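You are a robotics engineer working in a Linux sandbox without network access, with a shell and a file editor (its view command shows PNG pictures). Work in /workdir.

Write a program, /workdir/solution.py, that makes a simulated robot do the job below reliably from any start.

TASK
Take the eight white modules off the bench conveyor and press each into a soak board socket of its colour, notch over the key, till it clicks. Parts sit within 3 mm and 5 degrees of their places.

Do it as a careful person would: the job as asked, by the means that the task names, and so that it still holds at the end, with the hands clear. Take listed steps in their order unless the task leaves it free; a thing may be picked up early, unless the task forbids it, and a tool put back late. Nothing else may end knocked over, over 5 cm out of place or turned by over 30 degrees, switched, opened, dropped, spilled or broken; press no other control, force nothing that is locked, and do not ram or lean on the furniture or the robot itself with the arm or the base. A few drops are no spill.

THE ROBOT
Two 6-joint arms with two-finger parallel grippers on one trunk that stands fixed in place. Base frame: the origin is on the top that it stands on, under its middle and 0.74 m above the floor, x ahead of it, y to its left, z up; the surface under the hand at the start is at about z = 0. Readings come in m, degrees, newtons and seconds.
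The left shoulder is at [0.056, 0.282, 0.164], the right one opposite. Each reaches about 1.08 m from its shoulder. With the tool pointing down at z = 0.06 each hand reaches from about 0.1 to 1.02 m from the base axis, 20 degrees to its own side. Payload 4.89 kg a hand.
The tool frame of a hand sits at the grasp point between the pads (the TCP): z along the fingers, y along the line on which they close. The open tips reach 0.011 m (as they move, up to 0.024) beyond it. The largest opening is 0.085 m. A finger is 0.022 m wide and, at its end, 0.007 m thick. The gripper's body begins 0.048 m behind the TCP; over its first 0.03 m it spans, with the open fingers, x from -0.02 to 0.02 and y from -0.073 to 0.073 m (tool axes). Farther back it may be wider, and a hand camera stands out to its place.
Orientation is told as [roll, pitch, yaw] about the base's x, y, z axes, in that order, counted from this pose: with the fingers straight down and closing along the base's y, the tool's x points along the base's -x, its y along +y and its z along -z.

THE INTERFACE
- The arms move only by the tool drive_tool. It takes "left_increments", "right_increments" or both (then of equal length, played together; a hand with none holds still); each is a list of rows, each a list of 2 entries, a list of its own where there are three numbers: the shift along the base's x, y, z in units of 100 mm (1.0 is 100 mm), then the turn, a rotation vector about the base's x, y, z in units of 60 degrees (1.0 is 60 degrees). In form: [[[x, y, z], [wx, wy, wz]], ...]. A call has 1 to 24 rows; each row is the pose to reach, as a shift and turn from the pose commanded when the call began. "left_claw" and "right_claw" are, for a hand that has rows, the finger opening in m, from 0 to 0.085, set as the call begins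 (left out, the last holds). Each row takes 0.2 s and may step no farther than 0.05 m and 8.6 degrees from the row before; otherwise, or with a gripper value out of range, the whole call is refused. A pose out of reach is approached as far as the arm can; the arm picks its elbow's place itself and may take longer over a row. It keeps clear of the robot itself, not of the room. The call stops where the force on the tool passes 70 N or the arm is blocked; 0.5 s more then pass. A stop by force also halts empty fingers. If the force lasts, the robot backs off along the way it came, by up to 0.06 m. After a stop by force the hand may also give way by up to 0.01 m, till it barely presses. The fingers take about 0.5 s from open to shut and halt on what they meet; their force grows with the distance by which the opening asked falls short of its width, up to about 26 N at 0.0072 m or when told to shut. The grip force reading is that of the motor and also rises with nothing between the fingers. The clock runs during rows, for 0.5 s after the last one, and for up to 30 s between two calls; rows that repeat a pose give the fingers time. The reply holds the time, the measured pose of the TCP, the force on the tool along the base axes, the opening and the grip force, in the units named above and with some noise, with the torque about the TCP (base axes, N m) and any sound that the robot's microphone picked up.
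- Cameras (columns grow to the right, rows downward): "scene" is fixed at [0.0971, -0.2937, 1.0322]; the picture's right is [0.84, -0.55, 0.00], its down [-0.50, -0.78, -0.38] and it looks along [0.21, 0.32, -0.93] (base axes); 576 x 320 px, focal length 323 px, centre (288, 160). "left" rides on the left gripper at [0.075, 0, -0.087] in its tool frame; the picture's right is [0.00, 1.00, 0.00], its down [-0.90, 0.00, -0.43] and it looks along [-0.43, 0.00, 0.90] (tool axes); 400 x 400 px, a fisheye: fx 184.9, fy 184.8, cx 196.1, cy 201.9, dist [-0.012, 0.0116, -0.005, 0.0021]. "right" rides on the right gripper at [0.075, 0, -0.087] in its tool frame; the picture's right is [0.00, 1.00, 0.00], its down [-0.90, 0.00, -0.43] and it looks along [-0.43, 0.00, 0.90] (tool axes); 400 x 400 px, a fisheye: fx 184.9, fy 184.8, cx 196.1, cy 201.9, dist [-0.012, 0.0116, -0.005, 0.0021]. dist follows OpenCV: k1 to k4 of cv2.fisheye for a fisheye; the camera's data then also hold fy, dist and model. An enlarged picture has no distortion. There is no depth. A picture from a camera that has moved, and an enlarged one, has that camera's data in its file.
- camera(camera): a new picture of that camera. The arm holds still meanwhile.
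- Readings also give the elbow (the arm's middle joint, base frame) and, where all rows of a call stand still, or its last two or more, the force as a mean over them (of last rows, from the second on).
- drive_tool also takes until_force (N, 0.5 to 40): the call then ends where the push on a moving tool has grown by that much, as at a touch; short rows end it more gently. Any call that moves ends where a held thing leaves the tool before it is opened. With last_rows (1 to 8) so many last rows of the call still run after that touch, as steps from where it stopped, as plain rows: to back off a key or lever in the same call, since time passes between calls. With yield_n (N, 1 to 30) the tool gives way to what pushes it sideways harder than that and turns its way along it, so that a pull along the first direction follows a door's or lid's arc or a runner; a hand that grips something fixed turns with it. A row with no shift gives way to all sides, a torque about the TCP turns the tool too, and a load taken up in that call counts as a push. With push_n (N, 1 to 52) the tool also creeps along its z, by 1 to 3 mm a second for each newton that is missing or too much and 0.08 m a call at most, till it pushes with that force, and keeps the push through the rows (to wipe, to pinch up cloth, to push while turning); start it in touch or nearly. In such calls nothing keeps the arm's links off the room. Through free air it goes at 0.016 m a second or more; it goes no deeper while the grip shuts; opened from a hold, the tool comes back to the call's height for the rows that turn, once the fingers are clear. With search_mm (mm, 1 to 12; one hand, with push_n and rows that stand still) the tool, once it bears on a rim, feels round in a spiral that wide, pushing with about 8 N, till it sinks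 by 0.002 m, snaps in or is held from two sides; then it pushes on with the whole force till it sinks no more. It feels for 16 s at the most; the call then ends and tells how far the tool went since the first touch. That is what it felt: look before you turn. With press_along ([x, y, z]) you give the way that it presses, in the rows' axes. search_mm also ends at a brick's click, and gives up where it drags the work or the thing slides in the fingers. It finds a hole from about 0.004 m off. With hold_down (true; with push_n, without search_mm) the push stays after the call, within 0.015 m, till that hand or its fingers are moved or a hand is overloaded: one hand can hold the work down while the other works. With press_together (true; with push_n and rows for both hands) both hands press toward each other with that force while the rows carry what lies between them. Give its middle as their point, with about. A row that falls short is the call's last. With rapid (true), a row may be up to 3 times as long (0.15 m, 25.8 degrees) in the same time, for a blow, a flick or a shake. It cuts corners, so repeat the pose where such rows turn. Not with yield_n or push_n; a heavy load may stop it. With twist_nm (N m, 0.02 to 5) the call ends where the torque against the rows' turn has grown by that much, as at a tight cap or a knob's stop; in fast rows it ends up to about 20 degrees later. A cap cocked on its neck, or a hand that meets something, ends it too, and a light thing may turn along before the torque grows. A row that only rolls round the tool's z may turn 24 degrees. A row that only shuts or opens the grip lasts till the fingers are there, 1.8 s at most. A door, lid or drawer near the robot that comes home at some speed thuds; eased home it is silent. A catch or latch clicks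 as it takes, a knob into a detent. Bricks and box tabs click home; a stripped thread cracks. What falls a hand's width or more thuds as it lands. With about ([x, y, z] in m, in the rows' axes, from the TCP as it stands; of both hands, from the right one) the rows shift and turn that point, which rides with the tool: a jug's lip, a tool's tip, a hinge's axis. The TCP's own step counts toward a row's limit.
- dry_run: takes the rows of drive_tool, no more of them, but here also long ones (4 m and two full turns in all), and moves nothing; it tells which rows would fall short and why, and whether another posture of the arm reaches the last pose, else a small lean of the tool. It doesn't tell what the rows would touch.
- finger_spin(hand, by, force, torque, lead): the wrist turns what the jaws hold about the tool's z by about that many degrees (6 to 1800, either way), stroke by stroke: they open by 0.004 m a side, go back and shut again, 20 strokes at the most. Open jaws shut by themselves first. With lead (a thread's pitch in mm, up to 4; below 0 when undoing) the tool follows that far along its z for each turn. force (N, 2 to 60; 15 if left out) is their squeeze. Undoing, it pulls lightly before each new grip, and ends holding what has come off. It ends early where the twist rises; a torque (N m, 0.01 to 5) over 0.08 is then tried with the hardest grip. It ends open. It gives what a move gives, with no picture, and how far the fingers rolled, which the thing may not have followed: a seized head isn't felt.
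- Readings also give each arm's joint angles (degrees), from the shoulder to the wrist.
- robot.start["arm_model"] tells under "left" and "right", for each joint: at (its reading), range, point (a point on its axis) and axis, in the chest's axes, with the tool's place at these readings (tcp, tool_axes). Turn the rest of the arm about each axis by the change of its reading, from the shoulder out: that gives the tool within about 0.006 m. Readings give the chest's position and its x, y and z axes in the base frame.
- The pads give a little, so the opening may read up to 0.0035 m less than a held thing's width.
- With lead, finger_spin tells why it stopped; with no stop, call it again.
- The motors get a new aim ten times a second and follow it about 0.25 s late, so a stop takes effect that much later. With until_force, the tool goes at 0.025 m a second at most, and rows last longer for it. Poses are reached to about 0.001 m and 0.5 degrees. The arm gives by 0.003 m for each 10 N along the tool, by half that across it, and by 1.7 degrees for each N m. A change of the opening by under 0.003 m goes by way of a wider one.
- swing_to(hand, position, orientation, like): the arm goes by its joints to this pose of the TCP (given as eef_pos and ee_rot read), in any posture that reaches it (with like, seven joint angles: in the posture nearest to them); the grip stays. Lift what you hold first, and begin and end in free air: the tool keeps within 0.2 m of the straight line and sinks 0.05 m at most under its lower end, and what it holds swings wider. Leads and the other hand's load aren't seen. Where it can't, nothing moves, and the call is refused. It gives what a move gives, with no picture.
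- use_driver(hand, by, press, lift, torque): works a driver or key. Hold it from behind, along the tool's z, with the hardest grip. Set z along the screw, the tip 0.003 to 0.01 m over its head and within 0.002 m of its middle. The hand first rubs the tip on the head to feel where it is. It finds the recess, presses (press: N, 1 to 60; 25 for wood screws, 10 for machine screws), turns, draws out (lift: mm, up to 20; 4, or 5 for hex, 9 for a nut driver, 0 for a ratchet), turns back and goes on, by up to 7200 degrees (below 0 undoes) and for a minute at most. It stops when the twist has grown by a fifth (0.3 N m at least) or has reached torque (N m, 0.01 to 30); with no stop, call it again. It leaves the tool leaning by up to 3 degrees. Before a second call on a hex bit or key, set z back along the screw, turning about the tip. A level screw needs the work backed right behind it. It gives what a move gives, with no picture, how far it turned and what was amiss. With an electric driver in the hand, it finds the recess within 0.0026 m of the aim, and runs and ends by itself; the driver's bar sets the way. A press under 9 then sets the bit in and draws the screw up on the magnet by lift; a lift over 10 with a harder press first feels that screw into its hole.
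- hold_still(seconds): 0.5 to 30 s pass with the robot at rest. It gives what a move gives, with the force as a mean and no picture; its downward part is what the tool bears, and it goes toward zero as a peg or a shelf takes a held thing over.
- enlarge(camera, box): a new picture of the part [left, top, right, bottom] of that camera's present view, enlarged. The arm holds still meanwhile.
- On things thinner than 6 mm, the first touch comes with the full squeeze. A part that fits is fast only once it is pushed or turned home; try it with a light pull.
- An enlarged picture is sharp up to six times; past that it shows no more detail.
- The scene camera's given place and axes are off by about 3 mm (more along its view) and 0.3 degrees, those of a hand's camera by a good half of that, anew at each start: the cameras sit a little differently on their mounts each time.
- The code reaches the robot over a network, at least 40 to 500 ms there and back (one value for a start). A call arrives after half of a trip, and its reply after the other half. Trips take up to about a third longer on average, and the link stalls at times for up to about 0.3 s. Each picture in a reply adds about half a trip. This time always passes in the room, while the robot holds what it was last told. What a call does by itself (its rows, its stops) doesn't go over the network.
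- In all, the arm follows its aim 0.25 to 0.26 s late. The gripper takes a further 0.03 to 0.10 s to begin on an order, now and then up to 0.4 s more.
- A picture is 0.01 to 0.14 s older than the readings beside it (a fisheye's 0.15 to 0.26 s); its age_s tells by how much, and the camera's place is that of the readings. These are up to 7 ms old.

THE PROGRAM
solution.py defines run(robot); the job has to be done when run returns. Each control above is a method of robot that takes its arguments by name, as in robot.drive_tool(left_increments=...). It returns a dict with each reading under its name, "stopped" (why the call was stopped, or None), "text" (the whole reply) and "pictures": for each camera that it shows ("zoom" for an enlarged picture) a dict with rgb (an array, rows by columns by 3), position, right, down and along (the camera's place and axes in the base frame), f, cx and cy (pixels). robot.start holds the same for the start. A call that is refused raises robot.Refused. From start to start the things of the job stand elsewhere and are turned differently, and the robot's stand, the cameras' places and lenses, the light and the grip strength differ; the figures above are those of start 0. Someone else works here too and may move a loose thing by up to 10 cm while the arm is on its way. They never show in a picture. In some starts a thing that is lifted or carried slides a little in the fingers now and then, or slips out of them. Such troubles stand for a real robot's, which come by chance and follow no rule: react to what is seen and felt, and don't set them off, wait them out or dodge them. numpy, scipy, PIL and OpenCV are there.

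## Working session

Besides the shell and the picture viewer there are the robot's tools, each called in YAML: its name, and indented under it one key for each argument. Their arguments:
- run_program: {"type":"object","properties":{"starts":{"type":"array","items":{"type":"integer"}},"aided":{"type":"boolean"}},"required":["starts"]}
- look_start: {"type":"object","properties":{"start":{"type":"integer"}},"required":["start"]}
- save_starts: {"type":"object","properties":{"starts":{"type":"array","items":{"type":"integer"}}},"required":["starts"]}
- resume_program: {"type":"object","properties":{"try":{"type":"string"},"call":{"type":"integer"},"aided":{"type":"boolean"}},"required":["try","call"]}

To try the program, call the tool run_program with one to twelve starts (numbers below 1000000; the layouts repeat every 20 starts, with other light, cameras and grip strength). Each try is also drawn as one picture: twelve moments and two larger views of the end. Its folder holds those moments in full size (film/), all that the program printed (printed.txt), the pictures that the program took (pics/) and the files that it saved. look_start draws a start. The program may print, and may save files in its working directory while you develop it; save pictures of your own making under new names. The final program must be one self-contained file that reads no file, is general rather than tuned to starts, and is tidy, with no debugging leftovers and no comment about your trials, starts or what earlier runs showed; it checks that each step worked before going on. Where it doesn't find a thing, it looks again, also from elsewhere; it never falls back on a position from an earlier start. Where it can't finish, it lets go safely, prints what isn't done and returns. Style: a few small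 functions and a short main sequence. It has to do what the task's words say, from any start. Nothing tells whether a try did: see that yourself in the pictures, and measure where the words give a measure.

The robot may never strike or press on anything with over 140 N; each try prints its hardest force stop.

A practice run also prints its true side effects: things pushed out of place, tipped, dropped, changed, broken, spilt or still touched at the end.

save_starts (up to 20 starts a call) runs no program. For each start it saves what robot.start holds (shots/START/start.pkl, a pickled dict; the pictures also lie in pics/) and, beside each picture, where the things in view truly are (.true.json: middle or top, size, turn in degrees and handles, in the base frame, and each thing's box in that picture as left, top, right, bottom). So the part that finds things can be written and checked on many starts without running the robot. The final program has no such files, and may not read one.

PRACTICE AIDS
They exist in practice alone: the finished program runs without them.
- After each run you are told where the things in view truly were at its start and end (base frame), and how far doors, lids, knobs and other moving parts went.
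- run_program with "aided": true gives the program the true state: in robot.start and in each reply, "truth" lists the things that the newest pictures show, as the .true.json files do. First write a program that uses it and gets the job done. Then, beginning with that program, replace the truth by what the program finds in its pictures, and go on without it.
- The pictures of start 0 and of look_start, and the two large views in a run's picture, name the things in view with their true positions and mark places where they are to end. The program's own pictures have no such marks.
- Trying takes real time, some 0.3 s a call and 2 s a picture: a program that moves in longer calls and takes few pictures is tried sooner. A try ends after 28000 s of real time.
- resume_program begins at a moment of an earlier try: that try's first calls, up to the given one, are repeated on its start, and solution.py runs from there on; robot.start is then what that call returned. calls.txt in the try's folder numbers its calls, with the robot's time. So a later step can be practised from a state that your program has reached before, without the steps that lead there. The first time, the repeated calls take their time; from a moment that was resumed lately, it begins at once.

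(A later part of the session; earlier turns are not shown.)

```bash
cd /workdir; grep -v " dry " $(ls -d runs/* | tail -1)/printed.txt | cut -c1-230 | head -120
```

```text
1 t=1.5 l move  p=[606.3 270.  349.7] r=[0.0, -0.1, 0.0] F=[0.2, 0.7, -0.6] w=0.0853
2 t=4.3 l park>move  p=[481.1 189.9 560.6] r=[0.0, -0.1, 0.0] F=[-0.1, 0.9, 0.0] w=0.0853
3 t=6.0 r move  p=[ 520.9 -207.2  445.5] r=[0.0, -0.1, 0.0] F=[-0.2, 0.2, -0.1] w=0.0851
4 t=7.8 r park>move  p=[ 478.1 -194.3  561. ] r=[0.0, -0.1, 0.0] F=[-0.7, 1.2, -0.2] w=0.0851
5 t=11.4 r locate_board>move  p=[ 341.6 -237.4  199. ] r=[0.0, 0.0, 0.0] F=[0.7, -0.5, -0.6] w=0.0851
6 camera locate_board>look
7 t=13.8 r measure_board>travel>move  p=[ 333.  -251.7  145.5] r=[0.1, 20.1, 0.1] F=[0.2, -0.1, 1.3] w=0.0851
8 enlarge measure_board>look_closely
9 enlarge measure_board>look_closely
10 t=20.0 r measure_board>travel>move  p=[ 285.1 -249.3  145.2] r=[-0.2, 0.3, 90.1] F=[-0.1, -0.1, 0.8] w=0.0851
11 enlarge measure_board>look_closely
12 enlarge measure_board>look_closely
13 t=26.2 r measure_board>travel>move  p=[ 283.7 -250.1  146. ] r=[0.2, -0.1, -23.3] F=[-0.3, -0.6, 0.9] w=0.0851
14 t=29.6 r measure_board>travel>move  p=[ 283.5 -250.1  145.3] r=[0.1, -0.1, -90.3] F=[0.4, 0.2, -0.8] w=0.0851
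15 enlarge measure_board>look_closely
16 enlarge measure_board>look_closely
[ 0.1  -0.1  -1.73 -0.48  2.    0.11] [array([ 319.59, -360.62,   26.28]), array([ 247.86, -360.45,   26.28]), array([ 248.1 , -286.72,   26.28]), array([ 319.84, -286.98,   26.28]), array([ 248.28, -212.93,   26.28]), array([ 320
17 t=35.4 r park>move  p=[ 480.5 -190.3  560.9] r=[-0.2, -0.2, 0.3] F=[-0.1, -0.5, 0.5] w=0.0851
18 t=39.3 l measure_board>travel>move  p=[ 384.  -103.9  283.1] r=[0.0, 13.7, -0.1] F=[0.0, 0.6, -0.1] w=0.0853 left hand out of reach, approached as far as the arm can: row 14 (row 14: the arm would meet the other arm; short by 0
19 t=41.5 l measure_board>travel>move  p=[318.6  -2.4 140.5] r=[-0.2, 0.1, 0.0] F=[0.2, -0.3, 0.7] w=0.0853
20 t=44.2 l measure_board>travel>move  p=[ 334.4 -246.3  143.7] r=[0.3, 19.9, 0.1] F=[0.3, 0.0, 0.0] w=0.0853
21 enlarge measure_board>look_closely
22 enlarge measure_board>look_closely
23 t=50.4 l measure_board>travel>move  p=[ 284.4 -254.3  144.5] r=[-0.2, 0.2, 90.0] F=[0.0, 0.0, -0.6] w=0.0853
24 enlarge measure_board>look_closely
25 enlarge measure_board>look_closely
26 t=56.5 l measure_board>travel>move  p=[ 283.5 -250.6  146.9] r=[0.1, -0.3, -23.1] F=[0.0, -0.2, 0.1] w=0.0853
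27 t=60.0 l measure_board>travel>move  p=[ 284.4 -252.5  144.9] r=[-0.2, 0.1, -89.9] F=[1.1, -0.3, 0.0] w=0.0853
28 enlarge measure_board>look_closely
29 enlarge measure_board>look_closely
[-1.87  0.3   0.32 -0.91  2.    0.97] [array([ 320.8 , -359.92,   25.35]), array([ 248.78, -360.07,   25.35]), array([ 248.67, -286.03,   25.35]), array([ 320.72, -285.93,   25.35]), array([ 248.55, -211.97,   25.35]), array([ 320
30 t=65.6 l survey>travel>move {'left_claw': 0.085} p=[338.2  91.7 169.7] r=[0.2, 0.0, -0.2] F=[0.0, -0.1, -0.3] w=0.0853
31 camera survey>look
32 t=69.2 l survey>travel>move {'left_claw': 0.085} p=[341.  329.3 171.2] r=[-0.3, -0.1, 0.3] F=[-1.1, -0.1, 0.6] w=0.0853
33 camera survey>look
survey [('blue', array([0.25, 0.11, 0.07])), ('orange', array([0.31, 0.35, 0.07])), ('purple', array([0.27, 0.04, 0.07])), ('orange', array([0.24, 0.37, 0.07])), ('green', array([0.33, 0.1 , 0.07])), ('blue', array([0.26, 0.27, 0.
36 t=73.1 l pick>travel>move {'left_claw': 0.045} p=[312.1 353.3 120.5] r=[0.8, 0.2, 37.8] F=[0.1, 0.1, -0.5] w=0.0453
37 enlarge pick>inspect>look_closely
38 t=74.7 l pick>move  p=[312.4 354.9 103.3] r=[0.4, 0.1, 38.2] F=[0.3, -0.4, 0.4] w=0.0453
39 t=75.7 l pick>settle>move  p=[312.1 354.3 101. ] r=[-0.1, -0.2, 38.2] F=[0.2, 0.6, 0.3] w=0.0453
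40 t=77.3 l pick>move {'until_force': 6} p=[311.6 355.1  82.2] r=[0.1, -0.5, 38.2] F=[0.1, 0.5, 1.1] w=0.0453
41 t=78.3 l pick>settle>move  p=[311.5 355.3  83.2] r=[-0.1, -0.1, 38.2] F=[-0.2, -0.1, -0.8] w=0.0453
42 t=79.3 l pick>settle>move  p=[311.7 353.8  84.1] r=[0.4, 0.1, 37.7] F=[0.0, -0.2, 0.1] w=0.0453
43 t=81.3 l pick>grip {'left_claw': 0} p=[311.8 353.9  84.2] r=[0.4, 0.1, 37.7] F=[1.0, 0.2, -0.1] w=0.0341
44 t=82.5 l insert>travel>move  p=[311.4 353.7 122.8] r=[0.4, 0.1, 37.7] F=[-0.7, -0.2, -0.3] w=0.0341
45 t=87.8 l insert>travel>move  p=[ 321.4 -251.4  119.1] r=[-0.2, -0.2, -70.1] F=[-0.6, 0.2, -0.5] w=0.0341
46 t=89.4 l insert>travel>move  p=[ 319.1 -357.6  122. ] r=[0.1, 0.0, -89.9] F=[-0.3, -0.1, -0.1] w=0.0341
47 t=90.6 l insert>move  p=[ 321.4 -361.7   80.2] r=[0.1, -0.1, -89.9] F=[0.8, -0.1, -0.3] w=0.0341
48 enlarge insert>inspect>look_closely
  NOTE grip [ 1.14  0.26 10.76] [ 0.48  0.15 -0.21]
49 t=92.2 l insert>move  p=[ 321.  -360.1   75.3] err=[-0.06  0.96 13.2 ] r=[0.4, 0.4, -90.3] F=[0.5, 0.0, 0.0] w=0.0341
50 t=93.2 l insert>settle>move  p=[ 321.7 -362.6   75.1] err=[ 0.64 -1.54 13.  ] r=[0.8, 0.1, -90.3] F=[-0.6, 0.0, -0.7] w=0.0341
51 t=94.2 l insert>settle>move  p=[ 319.9 -361.6   73.3] err=[-1.16 -0.54 11.2 ] r=[0.1, 0.0, -89.9] F=[0.2, 0.4, -0.6] w=0.0341
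52 t=95.3 l insert>settle>move  p=[ 322.1 -360.7   74.4] err=[ 1.04  0.36 12.3 ] r=[0.8, 0.1, -90.3] F=[0.0, -0.5, 0.2] w=0.0341
53 t=96.3 l insert>settle>move  p=[ 320.4 -361.    73.9] err=[-0.66  0.06 11.8 ] r=[0.4, 0.4, -90.4] F=[0.0, 0.2, -0.8] w=0.0341
54 t=97.3 l insert>settle>move  p=[ 320.5 -361.    74.9] err=[-0.56  0.06 12.8 ] r=[0.1, 0.0, -89.9] F=[-0.3, 0.5, -0.3] w=0.0341
55 t=98.3 l insert>move {'until_force': 6} p=[ 320.8 -361.2   70.6] err=[-0.26 -0.14  8.5 ] r=[0.7, 0.1, -89.9] F=[-3.1, -0.2, 0.7] w=0.0341
56 t=99.3 l insert>move {'until_force': 6} p=[ 320.9 -361.3   69.3] err=[-0.16 -0.24  7.2 ] r=[0.5, 0.2, -90.3] F=[-3.9, 2.7, 2.3] w=0.0341
57 t=100.7 l insert>move {'until_force': 6} p=[ 320.9 -361.    66.2] err=[-0.16  0.06  4.1 ] r=[0.5, 0.1, -90.3] F=[-1.3, 0.3, -2.2] w=0.0341 stopped in row 1 (left hand): the force on the tool changed by as much as was asked; the
58 t=102.1 l insert  p=[ 321.  -361.1   66.2] err=[-0.06 -0.04  4.1 ] r=[0.5, 0.2, -90.4] F=[-3.5, 1.7, -0.5] w=0.0341
59 t=103.5 l insert  p=[ 321.1 -361.1   66.2] err=[ 0.04 -0.04  4.1 ] r=[0.3, 0.2, -90.4] F=[-5.8, 1.9, 5.1] w=0.0341
60 t=105.0 l insert  p=[ 321.1 -361.1   66.2] err=[ 0.04 -0.04  4.1 ] r=[0.3, 0.2, -90.4] F=[-7.4, 3.8, 7.7] w=0.0341
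61 t=106.5 l insert  p=[ 321.1 -361.1   66.1] err=[ 0.04 -0.04  4.  ] r=[0.3, 0.2, -90.4] F=[-6.4, 4.3, 9.5] w=0.0341
62 t=108.0 l insert  p=[ 320.8 -361.3   63.4] err=[-0.26 -0.24  1.3 ] r=[0.4, 0.1, -90.4] F=[-5.0, 3.1, 7.7] w=0.0341
63 t=109.4 l insert  p=[ 320.9 -361.1   62. ] err=[-0.16 -0.04 -0.1 ] r=[0.4, 0.1, -90.4] F=[-5.5, 2.5, 7.7] w=0.0341 heard: snap
64 t=110.8 l insert  p=[ 320.9 -361.1   62. ] err=[-0.16 -0.04 -0.1 ] r=[0.4, 0.1, -90.4] F=[-5.5, 3.2, 11.4] w=0.0341
65 t=112.3 l insert  p=[ 320.9 -361.1   62. ] err=[-0.16 -0.04 -0.1 ] r=[0.4, 0.1, -90.4] F=[-5.5, 3.8, 12.7] w=0.0341
66 t=113.7 l insert  p=[ 321.  -361.1   62. ] err=[-0.06 -0.04 -0.1 ] r=[0.4, 0.0, -90.4] F=[-5.3, -1.2, 4.6] w=0.0341
67 t=115.1 l insert  p=[ 321.  -361.1   62. ] err=[-0.06 -0.04 -0.1 ] r=[0.4, 0.1, -90.4] F=[-4.3, 0.7, 3.1] w=0.0341
68 t=116.6 l insert  p=[ 320.9 -361.1   62. ] err=[-0.16 -0.04 -0.1 ] r=[0.4, 0.1, -90.4] F=[-3.2, 1.5, 3.6] w=0.0341
69 t=118.4 l insert>grip {'left_claw': 0.045} p=[ 320.9 -361.1   62. ] err=[-0.16 -0.04 -0.1 ] r=[0.3, 0.0, -90.4] F=[0.1, 0.4, -0.3] w=0.0449
70 t=119.6 l insert>move  p=[ 323.  -362.2   92.9] err=[ 1.94 -1.14 30.8 ] r=[0.6, 0.5, -90.4] F=[0.1, -0.4, -0.1] w=0.0449
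71 enlarge insert>inspect>look_closely
  NOTE seated [ 0.4  -0.15  0.02] [-0.27 -2.56 -0.32]
83 t=125.0 l pick>travel>move  p=[ 322.9 -360.6  123.2] r=[0.6, 0.4, -90.4] F=[-0.8, 0.8, -0.6] w=0.0449
84 t=129.4 l pick>travel>move {'left_claw': 0.045} p=[250.9 112.7 122.6] r=[0.0, -2.7, -92.5] F=[-0.4, -0.5, -0.6] w=0.0449
85 enlarge pick>inspect>look_closely
86 t=131.0 l pick>move  p=[252.6 112.7 103.9] r=[-0.2, -0.4, -93.3] F=[0.0, -0.5, 0.0] w=0.0449
87 t=132.1 l pick>settle>move  p=[251.1 113.5 100.1] r=[0.1, 0.1, -92.8] F=[0.0, -0.3, -0.3] w=0.0449
88 t=133.6 l pick>move {'until_force': 6} p=[251.2 112.5  84.9] r=[0.1, -0.3, -92.8] F=[0.7, 0.2, 0.4] w=0.0449
89 t=134.6 l pick>settle>move  p=[251.5 113.4  82.4] r=[0.1, -0.3, -92.8] F=[-0.4, -0.7, 0.1] w=0.0449
90 t=136.1 l pick>grip {'left_claw': 0} p=[251.5 113.4  82.8] r=[0.1, -0.4, -92.8] F=[-0.5, 0.7, -0.8] w=0.0343
91 t=137.3 l insert>travel>move  p=[251.8 114.2 120.7] r=[0.1, -0.4, -92.8] F=[0.5, 0.8, -1.0] w=0.0343
92 t=141.6 l insert>travel>move  p=[ 249.3 -361.3  119.6] r=[0.1, 0.0, -90.2] F=[-0.5, 0.3, -0.2] w=0.0343
93 t=142.8 l insert>move  p=[ 249.6 -360.    81.1] r=[0.0, 0.0, -90.2] F=[-0.2, 0.2, 0.5] w=0.0343
94 enlarge insert>inspect>look_closely
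  NOTE grip [-0.39  0.28  9.53] [ 0.03 -0.24  0.11]
95 t=144.3 l insert>move  p=[ 248.3 -359.    73.1] err=[-0.75  0.68 12.23] r=[0.0, 0.0, -89.7] F=[-1.2, 0.5, -1.1] w=0.0343
96 t=145.4 l insert>settle>move  p=[ 249.  -360.1   73.6] err=[-0.05 -0.42 12.73] r=[-0.2, -0.4, -89.7] F=[-0.6, -0.2, 0.1] w=0.0343
97 t=146.4 l insert>settle>move  p=[ 249.4 -359.4   73.6] err=[ 0.35  0.28 12.73] r=[0.1, 0.0, -89.7] F=[-0.7, -0.2, -0.7] w=0.0343
98 t=147.4 l insert>settle>move  p=[ 248.5 -359.9   72.7] err=[-0.55 -0.22 11.83] r=[0.1, -0.4, -90.0] F=[0.1, -0.3, -0.3] w=0.0343
99 t=148.5 l insert>settle>move  p=[ 249.3 -360.5   72.7] err=[ 0.25 -0.82 11.83] r=[0.1, -0.3, -90.0] F=[-0.3, 0.2, 0.1] w=0.0343
100 t=149.5 l insert>settle>move  p=[ 249.9 -359.8   73.4] err=[ 0.85 -0.12 12.53] r=[0.1, -0.3, -89.5] F=[0.2, 0.1, 0.1] w=0.0343
101 t=150.6 l insert>move {'until_force': 6} p=[ 248.9 -359.4   71. ] err=[-0.15  0.28 10.13] r=[-0.2, 0.0, -90.0] F=[3.1, 1.1, 1.7] w=0.0343
102 t=152.0 l insert>move {'until_force': 6} p=[ 248.9 -359.6   68.4] err=[-0.15  0.08  7.53] r=[0.3, -0.3, -90.0] F=[0.5, 0.2, 1.1] w=0.0343 stopped in row 1 (left hand): the force on the tool changed by as much as was asked; the
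103 t=153.2 l insert>move {'until_force': 6} p=[ 249.2 -359.6   66.8] err=[0.15 0.08 5.93] r=[-0.1, -0.1, -90.0] F=[0.1, -1.2, -2.4] w=0.0343 stopped in row 1 (left hand): the force on the tool changed by as much as was asked; the
104 t=154.6 l insert  p=[ 249.2 -359.6   66.8] err=[0.15 0.08 5.93] r=[-0.1, 0.0, -90.0] F=[0.0, 0.3, -0.9] w=0.0343
105 t=156.1 l insert  p=[ 249.2 -359.7   66.8] err=[ 0.15 -0.02  5.93] r=[0.0, 0.1, -90.0] F=[1.3, 4.4, 4.0] w=0.0343
106 t=157.5 l insert  p=[ 249.2 -359.8   66.8] err=[ 0.15 -0.12  5.93] r=[0.0, 0.1, -90.0] F=[0.1, 4.5, 6.0] w=0.0343
107 t=158.9 l insert  p=[ 249.  -359.4   65.7] err=[-0.05  0.28  4.83] r=[-0.1, 0.0, -90.0] F=[-1.3, 2.9, 7.4] w=0.0343
108 t=160.3 l insert  p=[ 249.  -359.4   64.1] err=[-0.05  0.28  3.23] r=[-0.1, -0.1, -90.0] F=[-1.6, 2.6, 7.6] w=0.0343 heard: snap
109 t=161.8 l insert  p=[ 249.2 -359.4   63.7] err=[0.15 0.28 2.83] r=[-0.1, -0.2, -90.0] F=[-0.6, 2.7, 9.4] w=0.0343
110 t=163.2 l insert  p=[ 249.2 -359.3   63.5] err=[0.15 0.38 2.63] r=[-0.1, -0.5, -90.0] F=[-1.7, 6.3, 14.2] w=0.0343
111 t=164.6 l insert  p=[ 249.3 -359.2   63.2] err=[0.25 0.48 2.33] r=[-0.2, -0.5, -90.1] F=[-6.2, 6.1, 15.1] w=0.0343
112 t=166.1 l insert  p=[ 249.2 -359.2   63.2] err=[0.15 0.48 2.33] r=[-0.2, -0.5, -90.1] F=[-2.2, -0.2, 5.4] w=0.0343
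113 t=167.5 l insert  p=[ 249.2 -359.2   63.2] err=[0.15 0.48 2.33] r=[-0.2, -0.5, -90.1] F=[-2.5, -0.4, 3.9] w=0.0343
114 t=169.0 l insert  p=[ 249.2 -359.2   63.3] err=[0.15 0.48 2.43] r=[-0.1, -0.5, -90.1] F=[0.8, 2.0, 5.1] w=0.0343
115 t=171.0 l insert>grip {'left_claw': 0.045} p=[ 249.2 -359.1   63.2] err=[0.15 0.58 2.33] r=[-0.1, -0.5, -90.1] F=[0.1, 0.2, -0.4] w=0.0449
116 t=172.2 l insert>move  p=[ 248.9 -357.9   93. ] err=[-0.15  1.78 32.13] r=[0.2, -0.1, -89.6] F=[0.1, -0.4, -0.7] w=0.0449
117 enlarge insert>inspect>look_closely
  NOTE seated [-0.27  0.02  0.15] [-0.07  0.08 -0.06]
125 t=176.3 l pick>travel>move  p=[ 247.8 -358.7  121.8] r=[0.2, -0.1, -89.6] F=[0.0, -0.7, -0.4] w=0.0449
126 t=181.6 l pick>travel>move {'left_claw': 0.045} p=[240.6 253.8 123. ] r=[-0.6, 11.6, -101.9] F=[0.6, 0.6, 0.6] w=0.0449
127 t=183.4 l pick>travel>move {'left_claw': 0.045} p=[240.2 368.5 123.3] r=[-0.1, 13.3, -103.8] F=[-1.0, -0.3, -1.0] w=0.0449
128 enlarge pick>inspect>look_closely
129 t=184.9 l pick>move  p=[238.4 365.8 102.8] r=[-0.1, 15.2, -103.7] F=[0.0, -0.3, -0.1] w=0.0449
130 t=185.9 l pick>settle>move  p=[239.5 367.8  99.6] r=[0.2, 14.6, -103.7] F=[0.7, 0.4, -0.4] w=0.0449
131 t=187.2 l pick>move {'until_force': 6} p=[239.8 367.6  88.5] r=[0.0, 14.9, -103.4] F=[0.0, -0.7, 0.0] w=0.0449 left hand out of reach, approached as far as the arm can: row 1 (row 1: the arm would meet the robot's body; short 
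132 t=188.3 l pick>settle>move  p=[239.8 367.5  88.6] r=[0.0, 14.9, -103.4] F=[1.2, -0.4, 0.6] w=0.0449 left hand out of reach, approached as far as the arm can: row 1 (row 1: the arm would meet the robot's body; short by 0.006 m 
133 t=189.3 l pick>settle>move  p=[239.7 367.5  88.6] r=[0.0, 14.9, -103.4] F=[-1.0, 0.0, 0.2] w=0.0449 left hand out of reach, approached as far as the arm can: row 1 (row 1: the arm would meet the robot's body; short by 0.006 m 
```

```bash
cd /workdir && cat part1.py
```

```text
"""Load the soak board: take each module off the conveyor and press it into a socket of its colour."""
from collections import namedtuple

import cv2
import numpy as np
from scipy.ndimage import map_coordinates
from scipy.optimize import least_squares
from scipy.spatial.transform import Rotation

# A module's frame sits in the middle of its top face: the colour patch toward -x, the notch toward -y.
HALF = np.array([0.026, 0.017])
HEIGHT = 0.026
BEVEL = 0.002
PATCH_MIDDLE, PATCH_HALF = np.array([-0.0155, 0.0]), np.array([0.0075, 0.014])
HUES = {"orange": 30, "green": 138, "blue": 218, "purple": 278}

# A socket's frame sits in the middle of its floor, with the key toward -y.
RIM_HALF, RIM_HEIGHT = np.array([0.028, 0.019]), 0.010
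PINS = np.array([[0.005 * i - 0.0125, 0.005, 0.0005] for i in range(6)])
BOARD_Z, BELT_Z = 0.0255, 0.048

Part = namedtuple("Part", "colour pose")


# ---------------------------------------------------------------- poses

def frame(position=(0, 0, 0), yaw=0.0, pitch=0.0):
    pose = np.eye(4)
    pose[:3, :3] = Rotation.from_euler("ZY", [yaw, pitch], degrees=True).as_matrix()
    pose[:3, 3] = position
    return pose


def nudge(pose, step):
    """The pose shifted by step[:3] and turned by the rotation vector step[3:], in its own axes."""
    change = np.eye(4)
    change[:3, :3], change[:3, 3] = Rotation.from_rotvec(step[3:]).as_matrix(), step[:3]
    return pose @ change


def place(pose, points):
    return np.asarray(points) @ pose[:3, :3].T + pose[:3, 3]


def yaw_of(pose):
    return np.degrees(np.arctan2(pose[1, 0], pose[0, 0]))


def tilt_of(pose):
    return np.degrees(np.arccos(np.clip(pose[2, 2], -1, 1)))


def rectangle(half, count, z=0.0, span=1.0):
    """Points along the four sides of a rectangle, and their outward directions."""
    normals = np.repeat([[1, 0], [-1, 0], [0, 1], [0, -1]], count, axis=0)
    along = np.tile(np.linspace(-span, span, count), 4)[:, None] * np.abs(normals[:, ::-1])
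    return np.c_[(normals + along) * half, np.full(4 * count, z)], np.c_[normals, np.zeros(4 * count)]


# ---------------------------------------------------------------- pictures

class View:
    """A picture and its camera; mount corrects the camera's given place, in the camera's axes."""

    def __init__(self, picture, mount=np.zeros(6)):
        self.picture, self.rgb = picture, picture["rgb"]
        given = np.eye(4)
        given[:3] = np.array([picture[key] for key in ("right", "down", "along", "position")]).T
        self.pose = nudge(given, mount)
        self.position = self.pose[:3, 3]

    def pixels(self, points):
        lens = self.picture
        local = (np.asarray(points) - self.position) @ self.pose[:3, :3]
        if "dist" in lens:
            radius = np.hypot(local[..., 0], local[..., 1]) + 1e-12
            angle = np.arctan2(radius, local[..., 2])
            scale = angle * np.polyval([*lens["dist"][::-1], 1], angle ** 2) / radius
        else:
            scale = 1 / np.maximum(local[..., 2], 1e-6)
        return local[..., :2] * scale[..., None] * [lens["f"], lens.get("fy", lens["f"])] + [lens["cx"], lens["cy"]]

    def flatten(self, plane, half, step):
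        """The picture laid onto the xy plane of a frame, and the frame's points under its pixels."""
        x, y = (np.arange(-round(h / step), round(h / step) + 1) * step for h in half)
        points = np.stack([*np.meshgrid(x, y), np.zeros((len(y), len(x)))], axis=-1)
        pixels = self.pixels(place(plane, points)).astype(np.float32)
        return cv2.remap(self.rgb, pixels, None, cv2.INTER_LINEAR), points


def sample(image, pixels):
    return map_coordinates(image, [pixels[..., 1], pixels[..., 0]], output=float, order=1, mode="nearest")


def colour_strength(rgb, colour):
    """How strongly each pixel shows this colour, from 0 to 1."""
    hue, saturation, value = cv2.split(cv2.cvtColor(rgb.astype(np.float32) / 255, cv2.COLOR_RGB2HSV))
    return saturation * value * (np.abs(hue - HUES[colour]) < 27) * (saturation > 0.22)


# ---------------------------------------------------------------- finding modules

def module_edges(pose, eye):
    """Points on the patch's border and on the outline seen from eye, each with its way out of the white."""
    patch, inward = rectangle(PATCH_HALF, 12, span=0.8)
    patch[:, :2] += PATCH_MIDDLE
    outline, outward = rectangle(HALF, 12, -BEVEL, span=0.8)
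    to_eye = place(np.linalg.inv(pose), eye) - outline
    beyond = (to_eye * outward).sum(axis=1)
    outline[beyond > 0, 2] = -HEIGHT
    hidden_bevel = -beyond > to_eye[:, 2]
    outline[hidden_bevel] += ([0, 0, 1] - outward[hidden_bevel]) * BEVEL
    return np.r_[patch, outline], np.r_[-inward, outward]


def find_edges(view, white, points, ways, reach):
    """Where the white falls off near each point: the pixel, the direction across the edge, and whether it is clear."""
    start = view.pixels(points)
    across = view.pixels(points + 0.001 * ways) - start
    size = np.linalg.norm(across, axis=1, keepdims=True)
    spacing = np.maximum(size * reach * 1000, 2.0) / 20
    across /= size
    profile = sample(white, start[:, None] + np.arange(-20, 21)[:, None] * (across * spacing)[:, None])
    fall = np.maximum(profile[:, :-1] - profile[:, 1:], 0)
    steps = np.arange(-19.5, 20)
    peak = steps[np.argmax(fall * np.exp(-(steps / 25) ** 2), axis=1)]
    fall *= np.abs(steps - peak[:, None]) * spacing < 2.0
    offset = (fall ** 2 * steps).sum(axis=1) / ((fall ** 2).sum(axis=1) + 1e-9)
    return start + offset[:, None] * spacing * across, across, fall.sum(axis=1) > 20


def fit_module(view, guess, leeway):
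    """Fit the module's edges to the picture; leeway is the expected error of the guess, axis by axis.
    Gives the pose and the shares of the patch's border and of the outline that agree with it."""
    white, step = view.rgb.min(axis=2), np.zeros(6)
    for reach, count in ((0.0025, 48), (0.0025, 96), (0.002, 96), (0.001, 96), (0.0007, 96)):
        pose = nudge(guess, step)
        points, ways = (a[:count] for a in module_edges(pose, view.position))
        tangents = np.cross(ways, [0, 0, 1])
        found, across, clear = find_edges(view, white, place(pose, points), ways @ pose[:3, :3].T, reach)
        along = view.pixels(place(pose, points + 0.001 * tangents)) - view.pixels(place(pose, points))
        normal = along[:, ::-1] * [1, -1] / np.linalg.norm(along, axis=1, keepdims=True)

        def misses(step):
            return ((view.pixels(place(nudge(guess, step), points)) - found) * normal).sum(axis=1)

        step = least_squares(lambda s: np.r_[misses(s)[clear], s / leeway], step, loss="cauchy", f_scale=0.7,
                             x_scale=leeway, max_nfev=12).x
    agrees = clear & (np.abs(misses(step)) < 1.2)
    return nudge(guess, step), agrees[:48].mean(), agrees[48:].mean()


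def label_mismatch(view, pose):
    """How far the top face is from showing a barcode on plain white; 0 is a perfect match."""
    white = view.rgb.min(axis=2)
    blank = rectangle([0.0135, 0.0115], 8)[0] + [0.008, 0.001, 0]
    barcode = rectangle([0.008, 0.002], 25)[0] + [0.009, -0.002, 0]
    blank, barcode = (sample(white, view.pixels(place(pose, points))) for points in (blank, barcode))
    level = max(np.median(blank), 0.45 * np.percentile(white[::4, ::4], 99))
    return np.abs(blank / level - 1).mean() + abs(barcode.mean() / level - 0.68)


def find_patches(view, plane, half, step):
    """The colour patches that show around the origin of a plane, as poses parallel to it."""
    flat, points = view.flatten(plane, half, step)
    for colour in HUES:
        mask = (colour_strength(flat, colour) > 0.2).astype(np.uint8)
        for contour in cv2.findContours(mask, cv2.RETR_LIST, cv2.CHAIN_APPROX_NONE)[0]:
            middle, sides, angle = cv2.minAreaRect(contour)
            short, long = np.sort(sides) * step + step / 2
            scale = long / (2 * PATCH_HALF[1])
            if 0.5 < scale < 1.4 and 1.3 < long / short < 3.2 and cv2.contourArea(contour) > 0.65 * np.prod(sides):
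                seen = place(plane, points[0, 0] + [middle[0] * step, middle[1] * step, 0])
                pose = plane @ frame(yaw=angle + 90 * (sides[0] > sides[1]))
                pose[:3, 3] = view.position + (seen - view.position) / scale
                yield Part(colour, pose)


def find_modules(view, plane, half, step, tilt):
    """The modules around the origin of a plane near their tops; tilt is how far they may lean from it."""
    found = []
    for colour, patch in find_patches(view, plane, half, step):
        fits = []
        for turn in (0, 180):
            guess = patch @ frame(yaw=turn) @ frame([-PATCH_MIDDLE[0], 0, 0])
            pose, border, outline = fit_module(view, guess, np.array([0.01, 0.01, 0.01, tilt, tilt, 0.2]))
            mismatch = label_mismatch(view, pose)
            if border > 0.7 and outline > 0.2 and mismatch < 0.35:
                fits.append((outline - 2 * mismatch, pose))
        if fits:
            found.append(Part(colour, max(fits, key=lambda fit: fit[0])[1]))
    return found


# ---------------------------------------------------------------- finding sockets

def find_sockets(view, middle):
    """The two best rims of each colour around a place on the bench; which side has the key is left open."""
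    step = 0.0015
    plane = frame([*middle, BOARD_Z + RIM_HEIGHT])
    flat, points = view.flatten(plane, (0.16, 0.28), step)
    strengths = {colour: colour_strength(flat, colour) + np.float32(0.01) * (flat[..., 0] % 2) for colour in HUES}
    grid = np.stack(np.meshgrid(*[np.arange(-26, 27) * step] * 2), axis=-1)
    best = (0, [])
    for yaw in range(-180, 0, 3):
        off_rim = (np.abs(grid @ frame(yaw=yaw)[:2, :2]) - RIM_HALF).max(axis=-1)
        template = (np.exp(-(off_rim / 0.0022) ** 2) - 0.3) * (np.abs(off_rim) < 0.009)
        scores, sockets = [], []
        for colour, strength in strengths.items():
            match = cv2.matchTemplate(strength, template.astype(np.float32), cv2.TM_CCOEFF_NORMED)
            for _ in range(2):
                _, score, _, (column, row) = cv2.minMaxLoc(match)
                cv2.circle(match, (column, row), 36, 0, -1)
                scores.append(score)
                sockets.append(Part(colour, frame(place(plane, points[row + 26, column + 26]) - [0, 0, RIM_HEIGHT], yaw)))
        best = max(best, (sum(scores), sockets if min(scores) > 0.3 else []), key=lambda b: b[0])
    return best[1]


def find_pins(view, socket):
    """The pixels of a socket's six contacts, and their middle in the socket's frame; None if they don't show."""
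    step = 0.00025
    plane = socket @ frame([0, 0, PINS[0, 2]])
    flat, points = view.flatten(plane, (0.025, 0.015), step)
    red = flat[..., 0].astype(np.float32)
    strip = np.stack(np.meshgrid(np.arange(-68, 69), np.arange(-13, 14)), axis=-1) * step
    nearest = np.linalg.norm(strip[..., None, :] - PINS[:, :2] * [1, 0], axis=-1).min(axis=-1)
    match = cv2.matchTemplate(red, np.exp(-(nearest / 0.0012) ** 2).astype(np.float32), cv2.TM_CCOEFF_NORMED)
    _, score, _, (column, row) = cv2.minMaxLoc(match)
    if score < 0.7:
        return None
    spots = []
    for offset in np.round(PINS[:, 0] / step).astype(int) + column + 68:
        window = np.s_[row + 4:row + 23, offset - 9:offset + 10]
        weight = np.maximum(red[window] - (0.35 * red[window].max() + 0.65 * np.median(red[window])), 0)
        spots.append((points[window] * weight[..., None]).sum(axis=(0, 1)) / weight.sum())
    return view.pixels(place(plane, spots)), np.mean(spots, axis=0)


def fit_board(sockets, sightings):
    """Fit the camera's mount and the sockets' poses to the sighted contacts, as (picture, socket number, pixels)."""
    def poses(x):
        return [frame(socket.pose[:3, 3] + [*x[8 + 2 * i:10 + 2 * i], x[6]], yaw_of(socket.pose) + np.degrees(x[7]))
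                for i, socket in enumerate(sockets)]

    def misses(x):
        board = poses(x)
        seen = [View(picture, x[:6]).pixels(place(board[i], PINS)) - pixels for picture, i, pixels in sightings]
        return np.r_[np.ravel(seen), 0.5 * x / leeway]

    leeway = np.r_[[0.002] * 3, [0.004] * 3, 0.002, 0.1, [0.02] * 2 * len(sockets)]
    x = least_squares(misses, np.zeros(len(leeway)), loss="soft_l1", f_scale=0.5, x_scale=leeway, max_nfev=15).x
    return x[:6], poses(x)
```

```bash
cd /workdir && cat part2.py && cat dev.py
```

```text
# ---------------------------------------------------------------- the hands

# A hand's frame sits at the TCP, with z up along the fingers, y along the closing line and the camera toward -x.
CAMERA = np.array([[0, 0.903, 0.430, -0.075], [1, 0, 0, 0], [0, 0.430, -0.903, 0.087], [0, 0, 0, 1]])
TIP_REACH, GRIP_DEPTH, OPENING = 0.022, 0.012, 0.045
TRAVEL_Z = 0.122
MIDDLE = frame([0.32, 0.0, 0.14])


def raised(pose, height):
    return frame([0, 0, height]) @ pose


def aloft(pose):
    return raised(pose, max(TRAVEL_Z - pose[2, 3], 0))


def angles_of(pose):
    return Rotation.from_matrix(pose[:3, :3]).as_euler("xyz", degrees=True)


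class Hand:
    def __init__(self, robot, side):
        self.robot, self.side, self.reading = robot, side, robot.start
        self.mount, self.sockets = np.zeros(6), []

    def read(self, name):
        return np.array(self.reading[f"{self.side}_{name}"])

    @property
    def pose(self):
        pose = frame(self.read("eef_pos"))
        pose[:3, :3] = Rotation.from_euler("xyz", self.read("ee_rot"), degrees=True).as_matrix()
        return pose

    def row(self, position, angles):
        turn = Rotation.from_euler("xyz", angles, degrees=True) * Rotation.from_matrix(self.pose[:3, :3]).inv()
        return [((position - self.pose[:3, 3]) * 10).tolist(), (turn.as_rotvec(degrees=True) / 60).tolist()]

    def drive(self, rows, opening=None, **options):
        if opening is not None:
            options[f"{self.side}_claw"] = opening
        self.reading = self.robot.drive_tool(**{f"{self.side}_increments": rows}, **options)
        return not self.reading["stopped"]

    def move(self, goal, opening=None, **options):
        """Go in a straight line, starting and ending gently; False if the move was stopped or fell short."""
        while True:
            position, angles = self.pose[:3, 3], angles_of(self.pose)
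            shift, turn = goal[:3, 3] - position, angles_of(goal) - angles
            count = int(max(np.linalg.norm(shift) / 0.028, np.abs(turn).sum() / 5.2)) + 1
            part = min(22 / count, 1)
            shares = part * (1 - np.cos(np.linspace(0, np.pi, min(count, 22) + 1)[1:])) / 2
            done = self.drive([self.row(position + s * shift, angles + s * turn) for s in shares], opening, **options)
            done = done and np.linalg.norm(self.pose[:3, 3] - position - part * shift) < 0.008
            if part == 1 or not done:
                return done

    def settle(self, goal, tolerance):
        """Correct the arm's sideways error, as far as a few small moves can."""
        for _ in range(5):
            error = self.pose[:3, 3] - goal[:3, 3]
            if np.hypot(*error[:2]) < tolerance and abs(error[2]) < 0.0015:
                break
            self.move(goal)

    def grip(self, opening):
        self.drive([[[0, 0, 0], [0, 0, 0]]] * 2, opening)

    def travel(self, goal, opening=None):
        """Rise clear of the work and go to a pose, by way of the middle if the straight line is barred."""
        if self.pose[2, 3] < TRAVEL_Z - 0.01:
            self.move(aloft(self.pose))
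        return self.move(goal, opening) or (self.move(MIDDLE) and self.move(goal))

    def park(self):
        """Wait high up, with the shoulder turned out of the other arm's way."""
        self.move(frame([0.48, 0.19 if self.side == "left" else -0.19, 0.56]))

    def reaches(self, goal):
        rows = [self.row(pose[:3, 3], angles_of(pose)) for pose in (MIDDLE, aloft(goal), goal)]
        return "fall short" not in self.robot.dry_run(**{f"{self.side}_increments": rows})["text"]

    def holds(self):
        return abs(self.read("gripper_width") - 2 * HALF[1]) < 0.004

    def look(self):
        return View(self.robot.camera(camera=self.side)["pictures"][self.side], self.mount)

    def look_closely(self, points):
        """An enlarged picture that takes in these points."""
        place_and_axes = dict(zip(("right", "down", "along", "position"), (self.pose @ CAMERA)[:3].T))
        pixels = View({**self.robot.start["pictures"][self.side], **place_and_axes}).pixels(points)
        middle, half = (pixels.min(axis=0) + pixels.max(axis=0)) / 2, max(np.ptp(pixels, axis=0).max() / 2, 35)
        box = np.clip(np.r_[middle - half, middle + half], [0, 0, 40, 40], [360, 360, 400, 400])
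        return View(self.robot.enlarge(camera=self.side, box=box.round().tolist())["pictures"]["zoom"], self.mount)


# ---------------------------------------------------------------- looking round

def locate_board(hand):
    for x, y, z in ((0.34, -0.24, 0.2), (0.34, -0.12, 0.2), (0.36, -0.34, 0.2), (0.33, -0.2, 0.28)):
        hand.move(frame([x, y, z]))
        sockets = find_sockets(hand.look(), (x - 0.05, y))
        if sockets:
            return sorted(sockets, key=lambda socket: socket.pose[1, 3])
    return []


def measure_board(hand, sockets):
    """See the sockets' contacts from three sides; that gives their exact poses and the camera's true mount."""
    middle = np.mean([socket.pose[:3, 3] for socket in sockets], axis=0)
    for height in (0.12, 0.09):
        sightings, sides = [], np.zeros(len(sockets))
        for yaw, lean, ahead in ((0, 20, 0.05), (90, 0, 0), (-90, 0, 0)):
            hand.travel(frame(middle + [ahead, 0, height], yaw, lean))
            for group in (range(4), range(4, 8)):
                view = hand.look_closely(np.vstack([place(sockets[i].pose, PINS * [1.9, 0, 1] + [0, y, 0])
                                                    for i in group for y in (-0.014, 0.014)]))
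                for i in group:
                    pins = find_pins(view, sockets[i].pose)
                    if pins:
                        sightings.append((view.picture, i, pins[0]))
                        sides[i] += pins[1][1]
        if np.bincount([i for _, i, _ in sightings], minlength=8).min() >= 2:
            # The contacts lie in the half of a socket away from its key.
            turned = [Part(s.colour, s.pose @ frame(yaw=180 * (side < 0))) for s, side in zip(sockets, sides)]
            hand.mount, poses = fit_board(turned, [(p, i, px[::-1] if sides[i] < 0 else px) for p, i, px in sightings])
            hand.sockets = [Part(socket.colour, pose) for socket, pose in zip(sockets, poses)]
            return True
    return False


def seated_in(module, socket):
    offset = np.linalg.inv(socket.pose @ frame([0, 0, HEIGHT])) @ module.pose
    return (module.colour == socket.colour and np.linalg.norm(offset[:2, 3]) < 0.002 and abs(offset[2, 3]) < 0.0015
            and tilt_of(offset) < 2.5 and abs(yaw_of(offset)) < 3)


def survey(hand, filled):
    """The modules that are still loose; the looking goes on until each empty socket has one."""
    wanted, sightings, modules = len(hand.sockets) - len(filled), [], []
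    for x, y, z in ((0.34, 0.09, 0.17), (0.34, 0.33, 0.17), (0.33, -0.12, 0.14), (0.34, -0.3, 0.14),
                    (0.27, -0.1, 0.15), (0.27, 0.15, 0.15), (0.37, 0.2, 0.14), (0.37, 0.0, 0.14)):
        hand.travel(frame([x, y, z]), 0.085)
        view = hand.look()
        for module in find_modules(view, frame([x - 0.05, y, BELT_Z + HEIGHT]), (0.2, 0.22), 0.001, 0.08):
            if 0.01 < module.pose[2, 3] < 0.11:
                sightings.append((np.linalg.norm(module.pose[:3, 3] - view.position), module))
        modules = []
        for _, module in sorted(sightings, key=lambda sighting: sighting[0]):
            known = [m.pose for m in modules] + [hand.sockets[i].pose for i in filled]
            if all(np.linalg.norm(module.pose[:2, 3] - pose[:2, 3]) > 0.02 for pose in known):
                modules.append(module)
        if len(modules) >= wanted:
            break
    return modules


def inspect(hand, module):
    """The exact pose of a module from an enlarged picture, or None if it isn't there."""
    corners = np.vstack([rectangle(HALF + 0.008, 2, z)[0] for z in (0, -HEIGHT)])
    view = hand.look_closely(place(module.pose, corners))
    for found in find_modules(view, module.pose, (0.05, 0.04), 0.0004, 0.3):
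        if found.colour == module.colour and np.linalg.norm(found.pose[:3, 3] - module.pose[:3, 3]) < 0.025:
            return found
    return None


# ---------------------------------------------------------------- picking and pressing

def grips():
    """Ways to hold a module across its width, as the hand's pose in its frame, the best first."""
    for lean in (0, 15, -15):
        for turn in (0, 180):
            yield frame([0, 0, -GRIP_DEPTH], turn, lean) @ frame([0, 0, TIP_REACH])


def finger_room(module, modules):
    """The smallest gap between the open fingers around a module and the other modules."""
    fingers = place(module.pose, rectangle([0.011, OPENING / 2 + 0.008], 5)[0])
    gaps = [np.abs(place(np.linalg.inv(other.pose), fingers)[:, :2]) - HALF for other in modules if other is not module]
    return min([gap.max(axis=1).min() for gap in gaps], default=1.0)


def choose_job(hand, modules, filled):
    """A module, a socket of its colour and a grip with which this hand reaches both."""
    other_base = [0.06, -0.42 if hand.side == "left" else 0.42]
    sockets = sorted(set(range(8)) - filled, key=lambda i: np.linalg.norm(hand.sockets[i].pose[:2, 3] - other_base))
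    for module in sorted(modules, key=lambda m: -finger_room(m, modules)):
        for grip in sorted(grips(), key=lambda g: (round(tilt_of(g)), abs(yaw_of(module.pose @ g)))):
            if abs(yaw_of(module.pose @ grip)) < 165 and hand.reaches(module.pose @ grip):
                for i in sockets:
                    socket = hand.sockets[i]
                    if socket.colour == module.colour and hand.reaches(raised(socket.pose, HEIGHT) @ grip):
                        return module, grip, i
    return None


def pick(hand, module, grip):
    if not hand.travel(aloft(module.pose @ grip), OPENING):
        return False
    module = inspect(hand, module)
    if module is None:
        return False
    goal = module.pose @ grip
    hand.move(raised(goal, GRIP_DEPTH + 0.008))
    hand.settle(raised(goal, GRIP_DEPTH + 0.005), 0.001)
    if not hand.move(goal, until_force=6):
        return False
    hand.settle(goal, 0.001)
    hand.grip(0)
    return hand.holds()


def insert(hand, socket, grip):
    seat = raised(socket.pose, HEIGHT)
    hand.travel(aloft(seat @ grip))
    hand.move(raised(seat @ grip, RIM_HEIGHT + 0.008))
    module = inspect(hand, Part(socket.colour, hand.pose @ np.linalg.inv(grip)))
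    grip = np.linalg.inv(module.pose) @ hand.pose
    goal = seat @ grip
    note('grip', grip, goal)
    hand.move(raised(goal, RIM_HEIGHT + 0.003))
    hand.settle(raised(goal, RIM_HEIGHT + 0.002), 0.0004)
    hand.move(raised(goal, RIM_HEIGHT - 0.001), until_force=6)
    hand.move(raised(goal, RIM_HEIGHT - 0.004), until_force=6)
    hand.move(raised(goal, 0), until_force=6)
    for k in range(8):
        hand.drive([[[0, 0, -0.015], [0, 0, 0]]] * 3)
        if 'click' in hand.reading['text']:
            break
    hand.drive([[[0, 0, 0.003 * hand.read('force')[2]], [0, 0, 0]]] * 3)
    hand.drive([[[0, 0, 0.015], [0, 0, 0]]] * 3)
    hand.drive([[[0, 0, -0.015], [0, 0, 0]]] * 3)
    hand.grip(OPENING)
    hand.move(raised(goal, 0.035))
    module = inspect(hand, Part(socket.colour, seat))
    note('seated', np.linalg.inv(seat) @ module.pose, None)
    return seated_in(module, socket)


def run(robot):
    right, left = Hand(robot, "right"), Hand(robot, "left")
    for hand in (left, right):
        hand.move(raised(hand.pose, 0.1))
        hand.park()
    sockets = locate_board(right)
    for hand in (right, left):
        measure_board(hand, sockets)
        print(hand.mount * 1000, [s.pose[:3, 3] * 1000 for s in hand.sockets], yaw_of(hand.sockets[0].pose))
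        if hand is right:
            hand.park()
    filled = set()
    for hand in (left, right):
        modules = survey(hand, filled)
        print('survey', [(m.colour, m.pose[:3, 3]) for m in modules])
        while len(filled) < (4 if hand is left else 8) and (job := choose_job(hand, modules, filled)):
            module, grip, i = job
            modules = [m for m in modules if m is not module]
            if pick(hand, module, grip) and insert(hand, hand.sockets[i], grip):
                filled.add(i)
        hand.travel(MIDDLE)
        hand.park()


import pickle
np.set_printoptions(precision=2, suppress=True, linewidth=200)
GOAL = [None]
def note(name, pose, goal):
    print('  NOTE', name, pose[:3, 3] * 1000, angles_of(pose)); GOAL[0] = goal
class Spy:
    def __init__(s, robot): s.r = robot; s.start = robot.start; s.Refused = robot.Refused; s.n = 0
    def __getattr__(s, name):
        def call(**kw):
            import inspect as I
            r = getattr(s.r, name)(**kw); s.n += 1
            who = '>'.join(f.function for f in I.stack(0)[4:0:-1] if f.function not in ('drive', 'run', 'real_run', '<module>', '<lambda>', '<genexpr>'))
            h = 'left' if any('left' in str(k) for k in kw) or kw.get('camera') == 'left' else 'right'
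            if name in ('camera', 'enlarge'):
                pickle.dump(r, open(f'{s.n:03d}_{who.split(">")[-2]}.pkl', 'wb')); print(s.n, name, who)
            elif name == 'dry_run':
                print(s.n, 'dry', h, r['text'][:110])
            else:
                p = np.array(r[h + '_eef_pos']); o = {k: v for k, v in kw.items() if 'increments' not in k}
                e = '' if GOAL[0] is None else f' err={(p - GOAL[0][:3, 3]) * 1000}'
                x = [l for l in r['text'].split('\n') if not l.startswith(('t:', 'left_', 'right_', 'chest', 'left joints', 'right joints'))]
                print(s.n, f"t={r['t']} {h[0]} {who} {o or ''} p={p * 1000}{e} r={r[h + '_ee_rot']} F={r[h + '_force']} w={r[h + '_gripper_width']}", *x)
            return r
        return call
real_run = run
def run(robot): real_run(Spy(robot))
```

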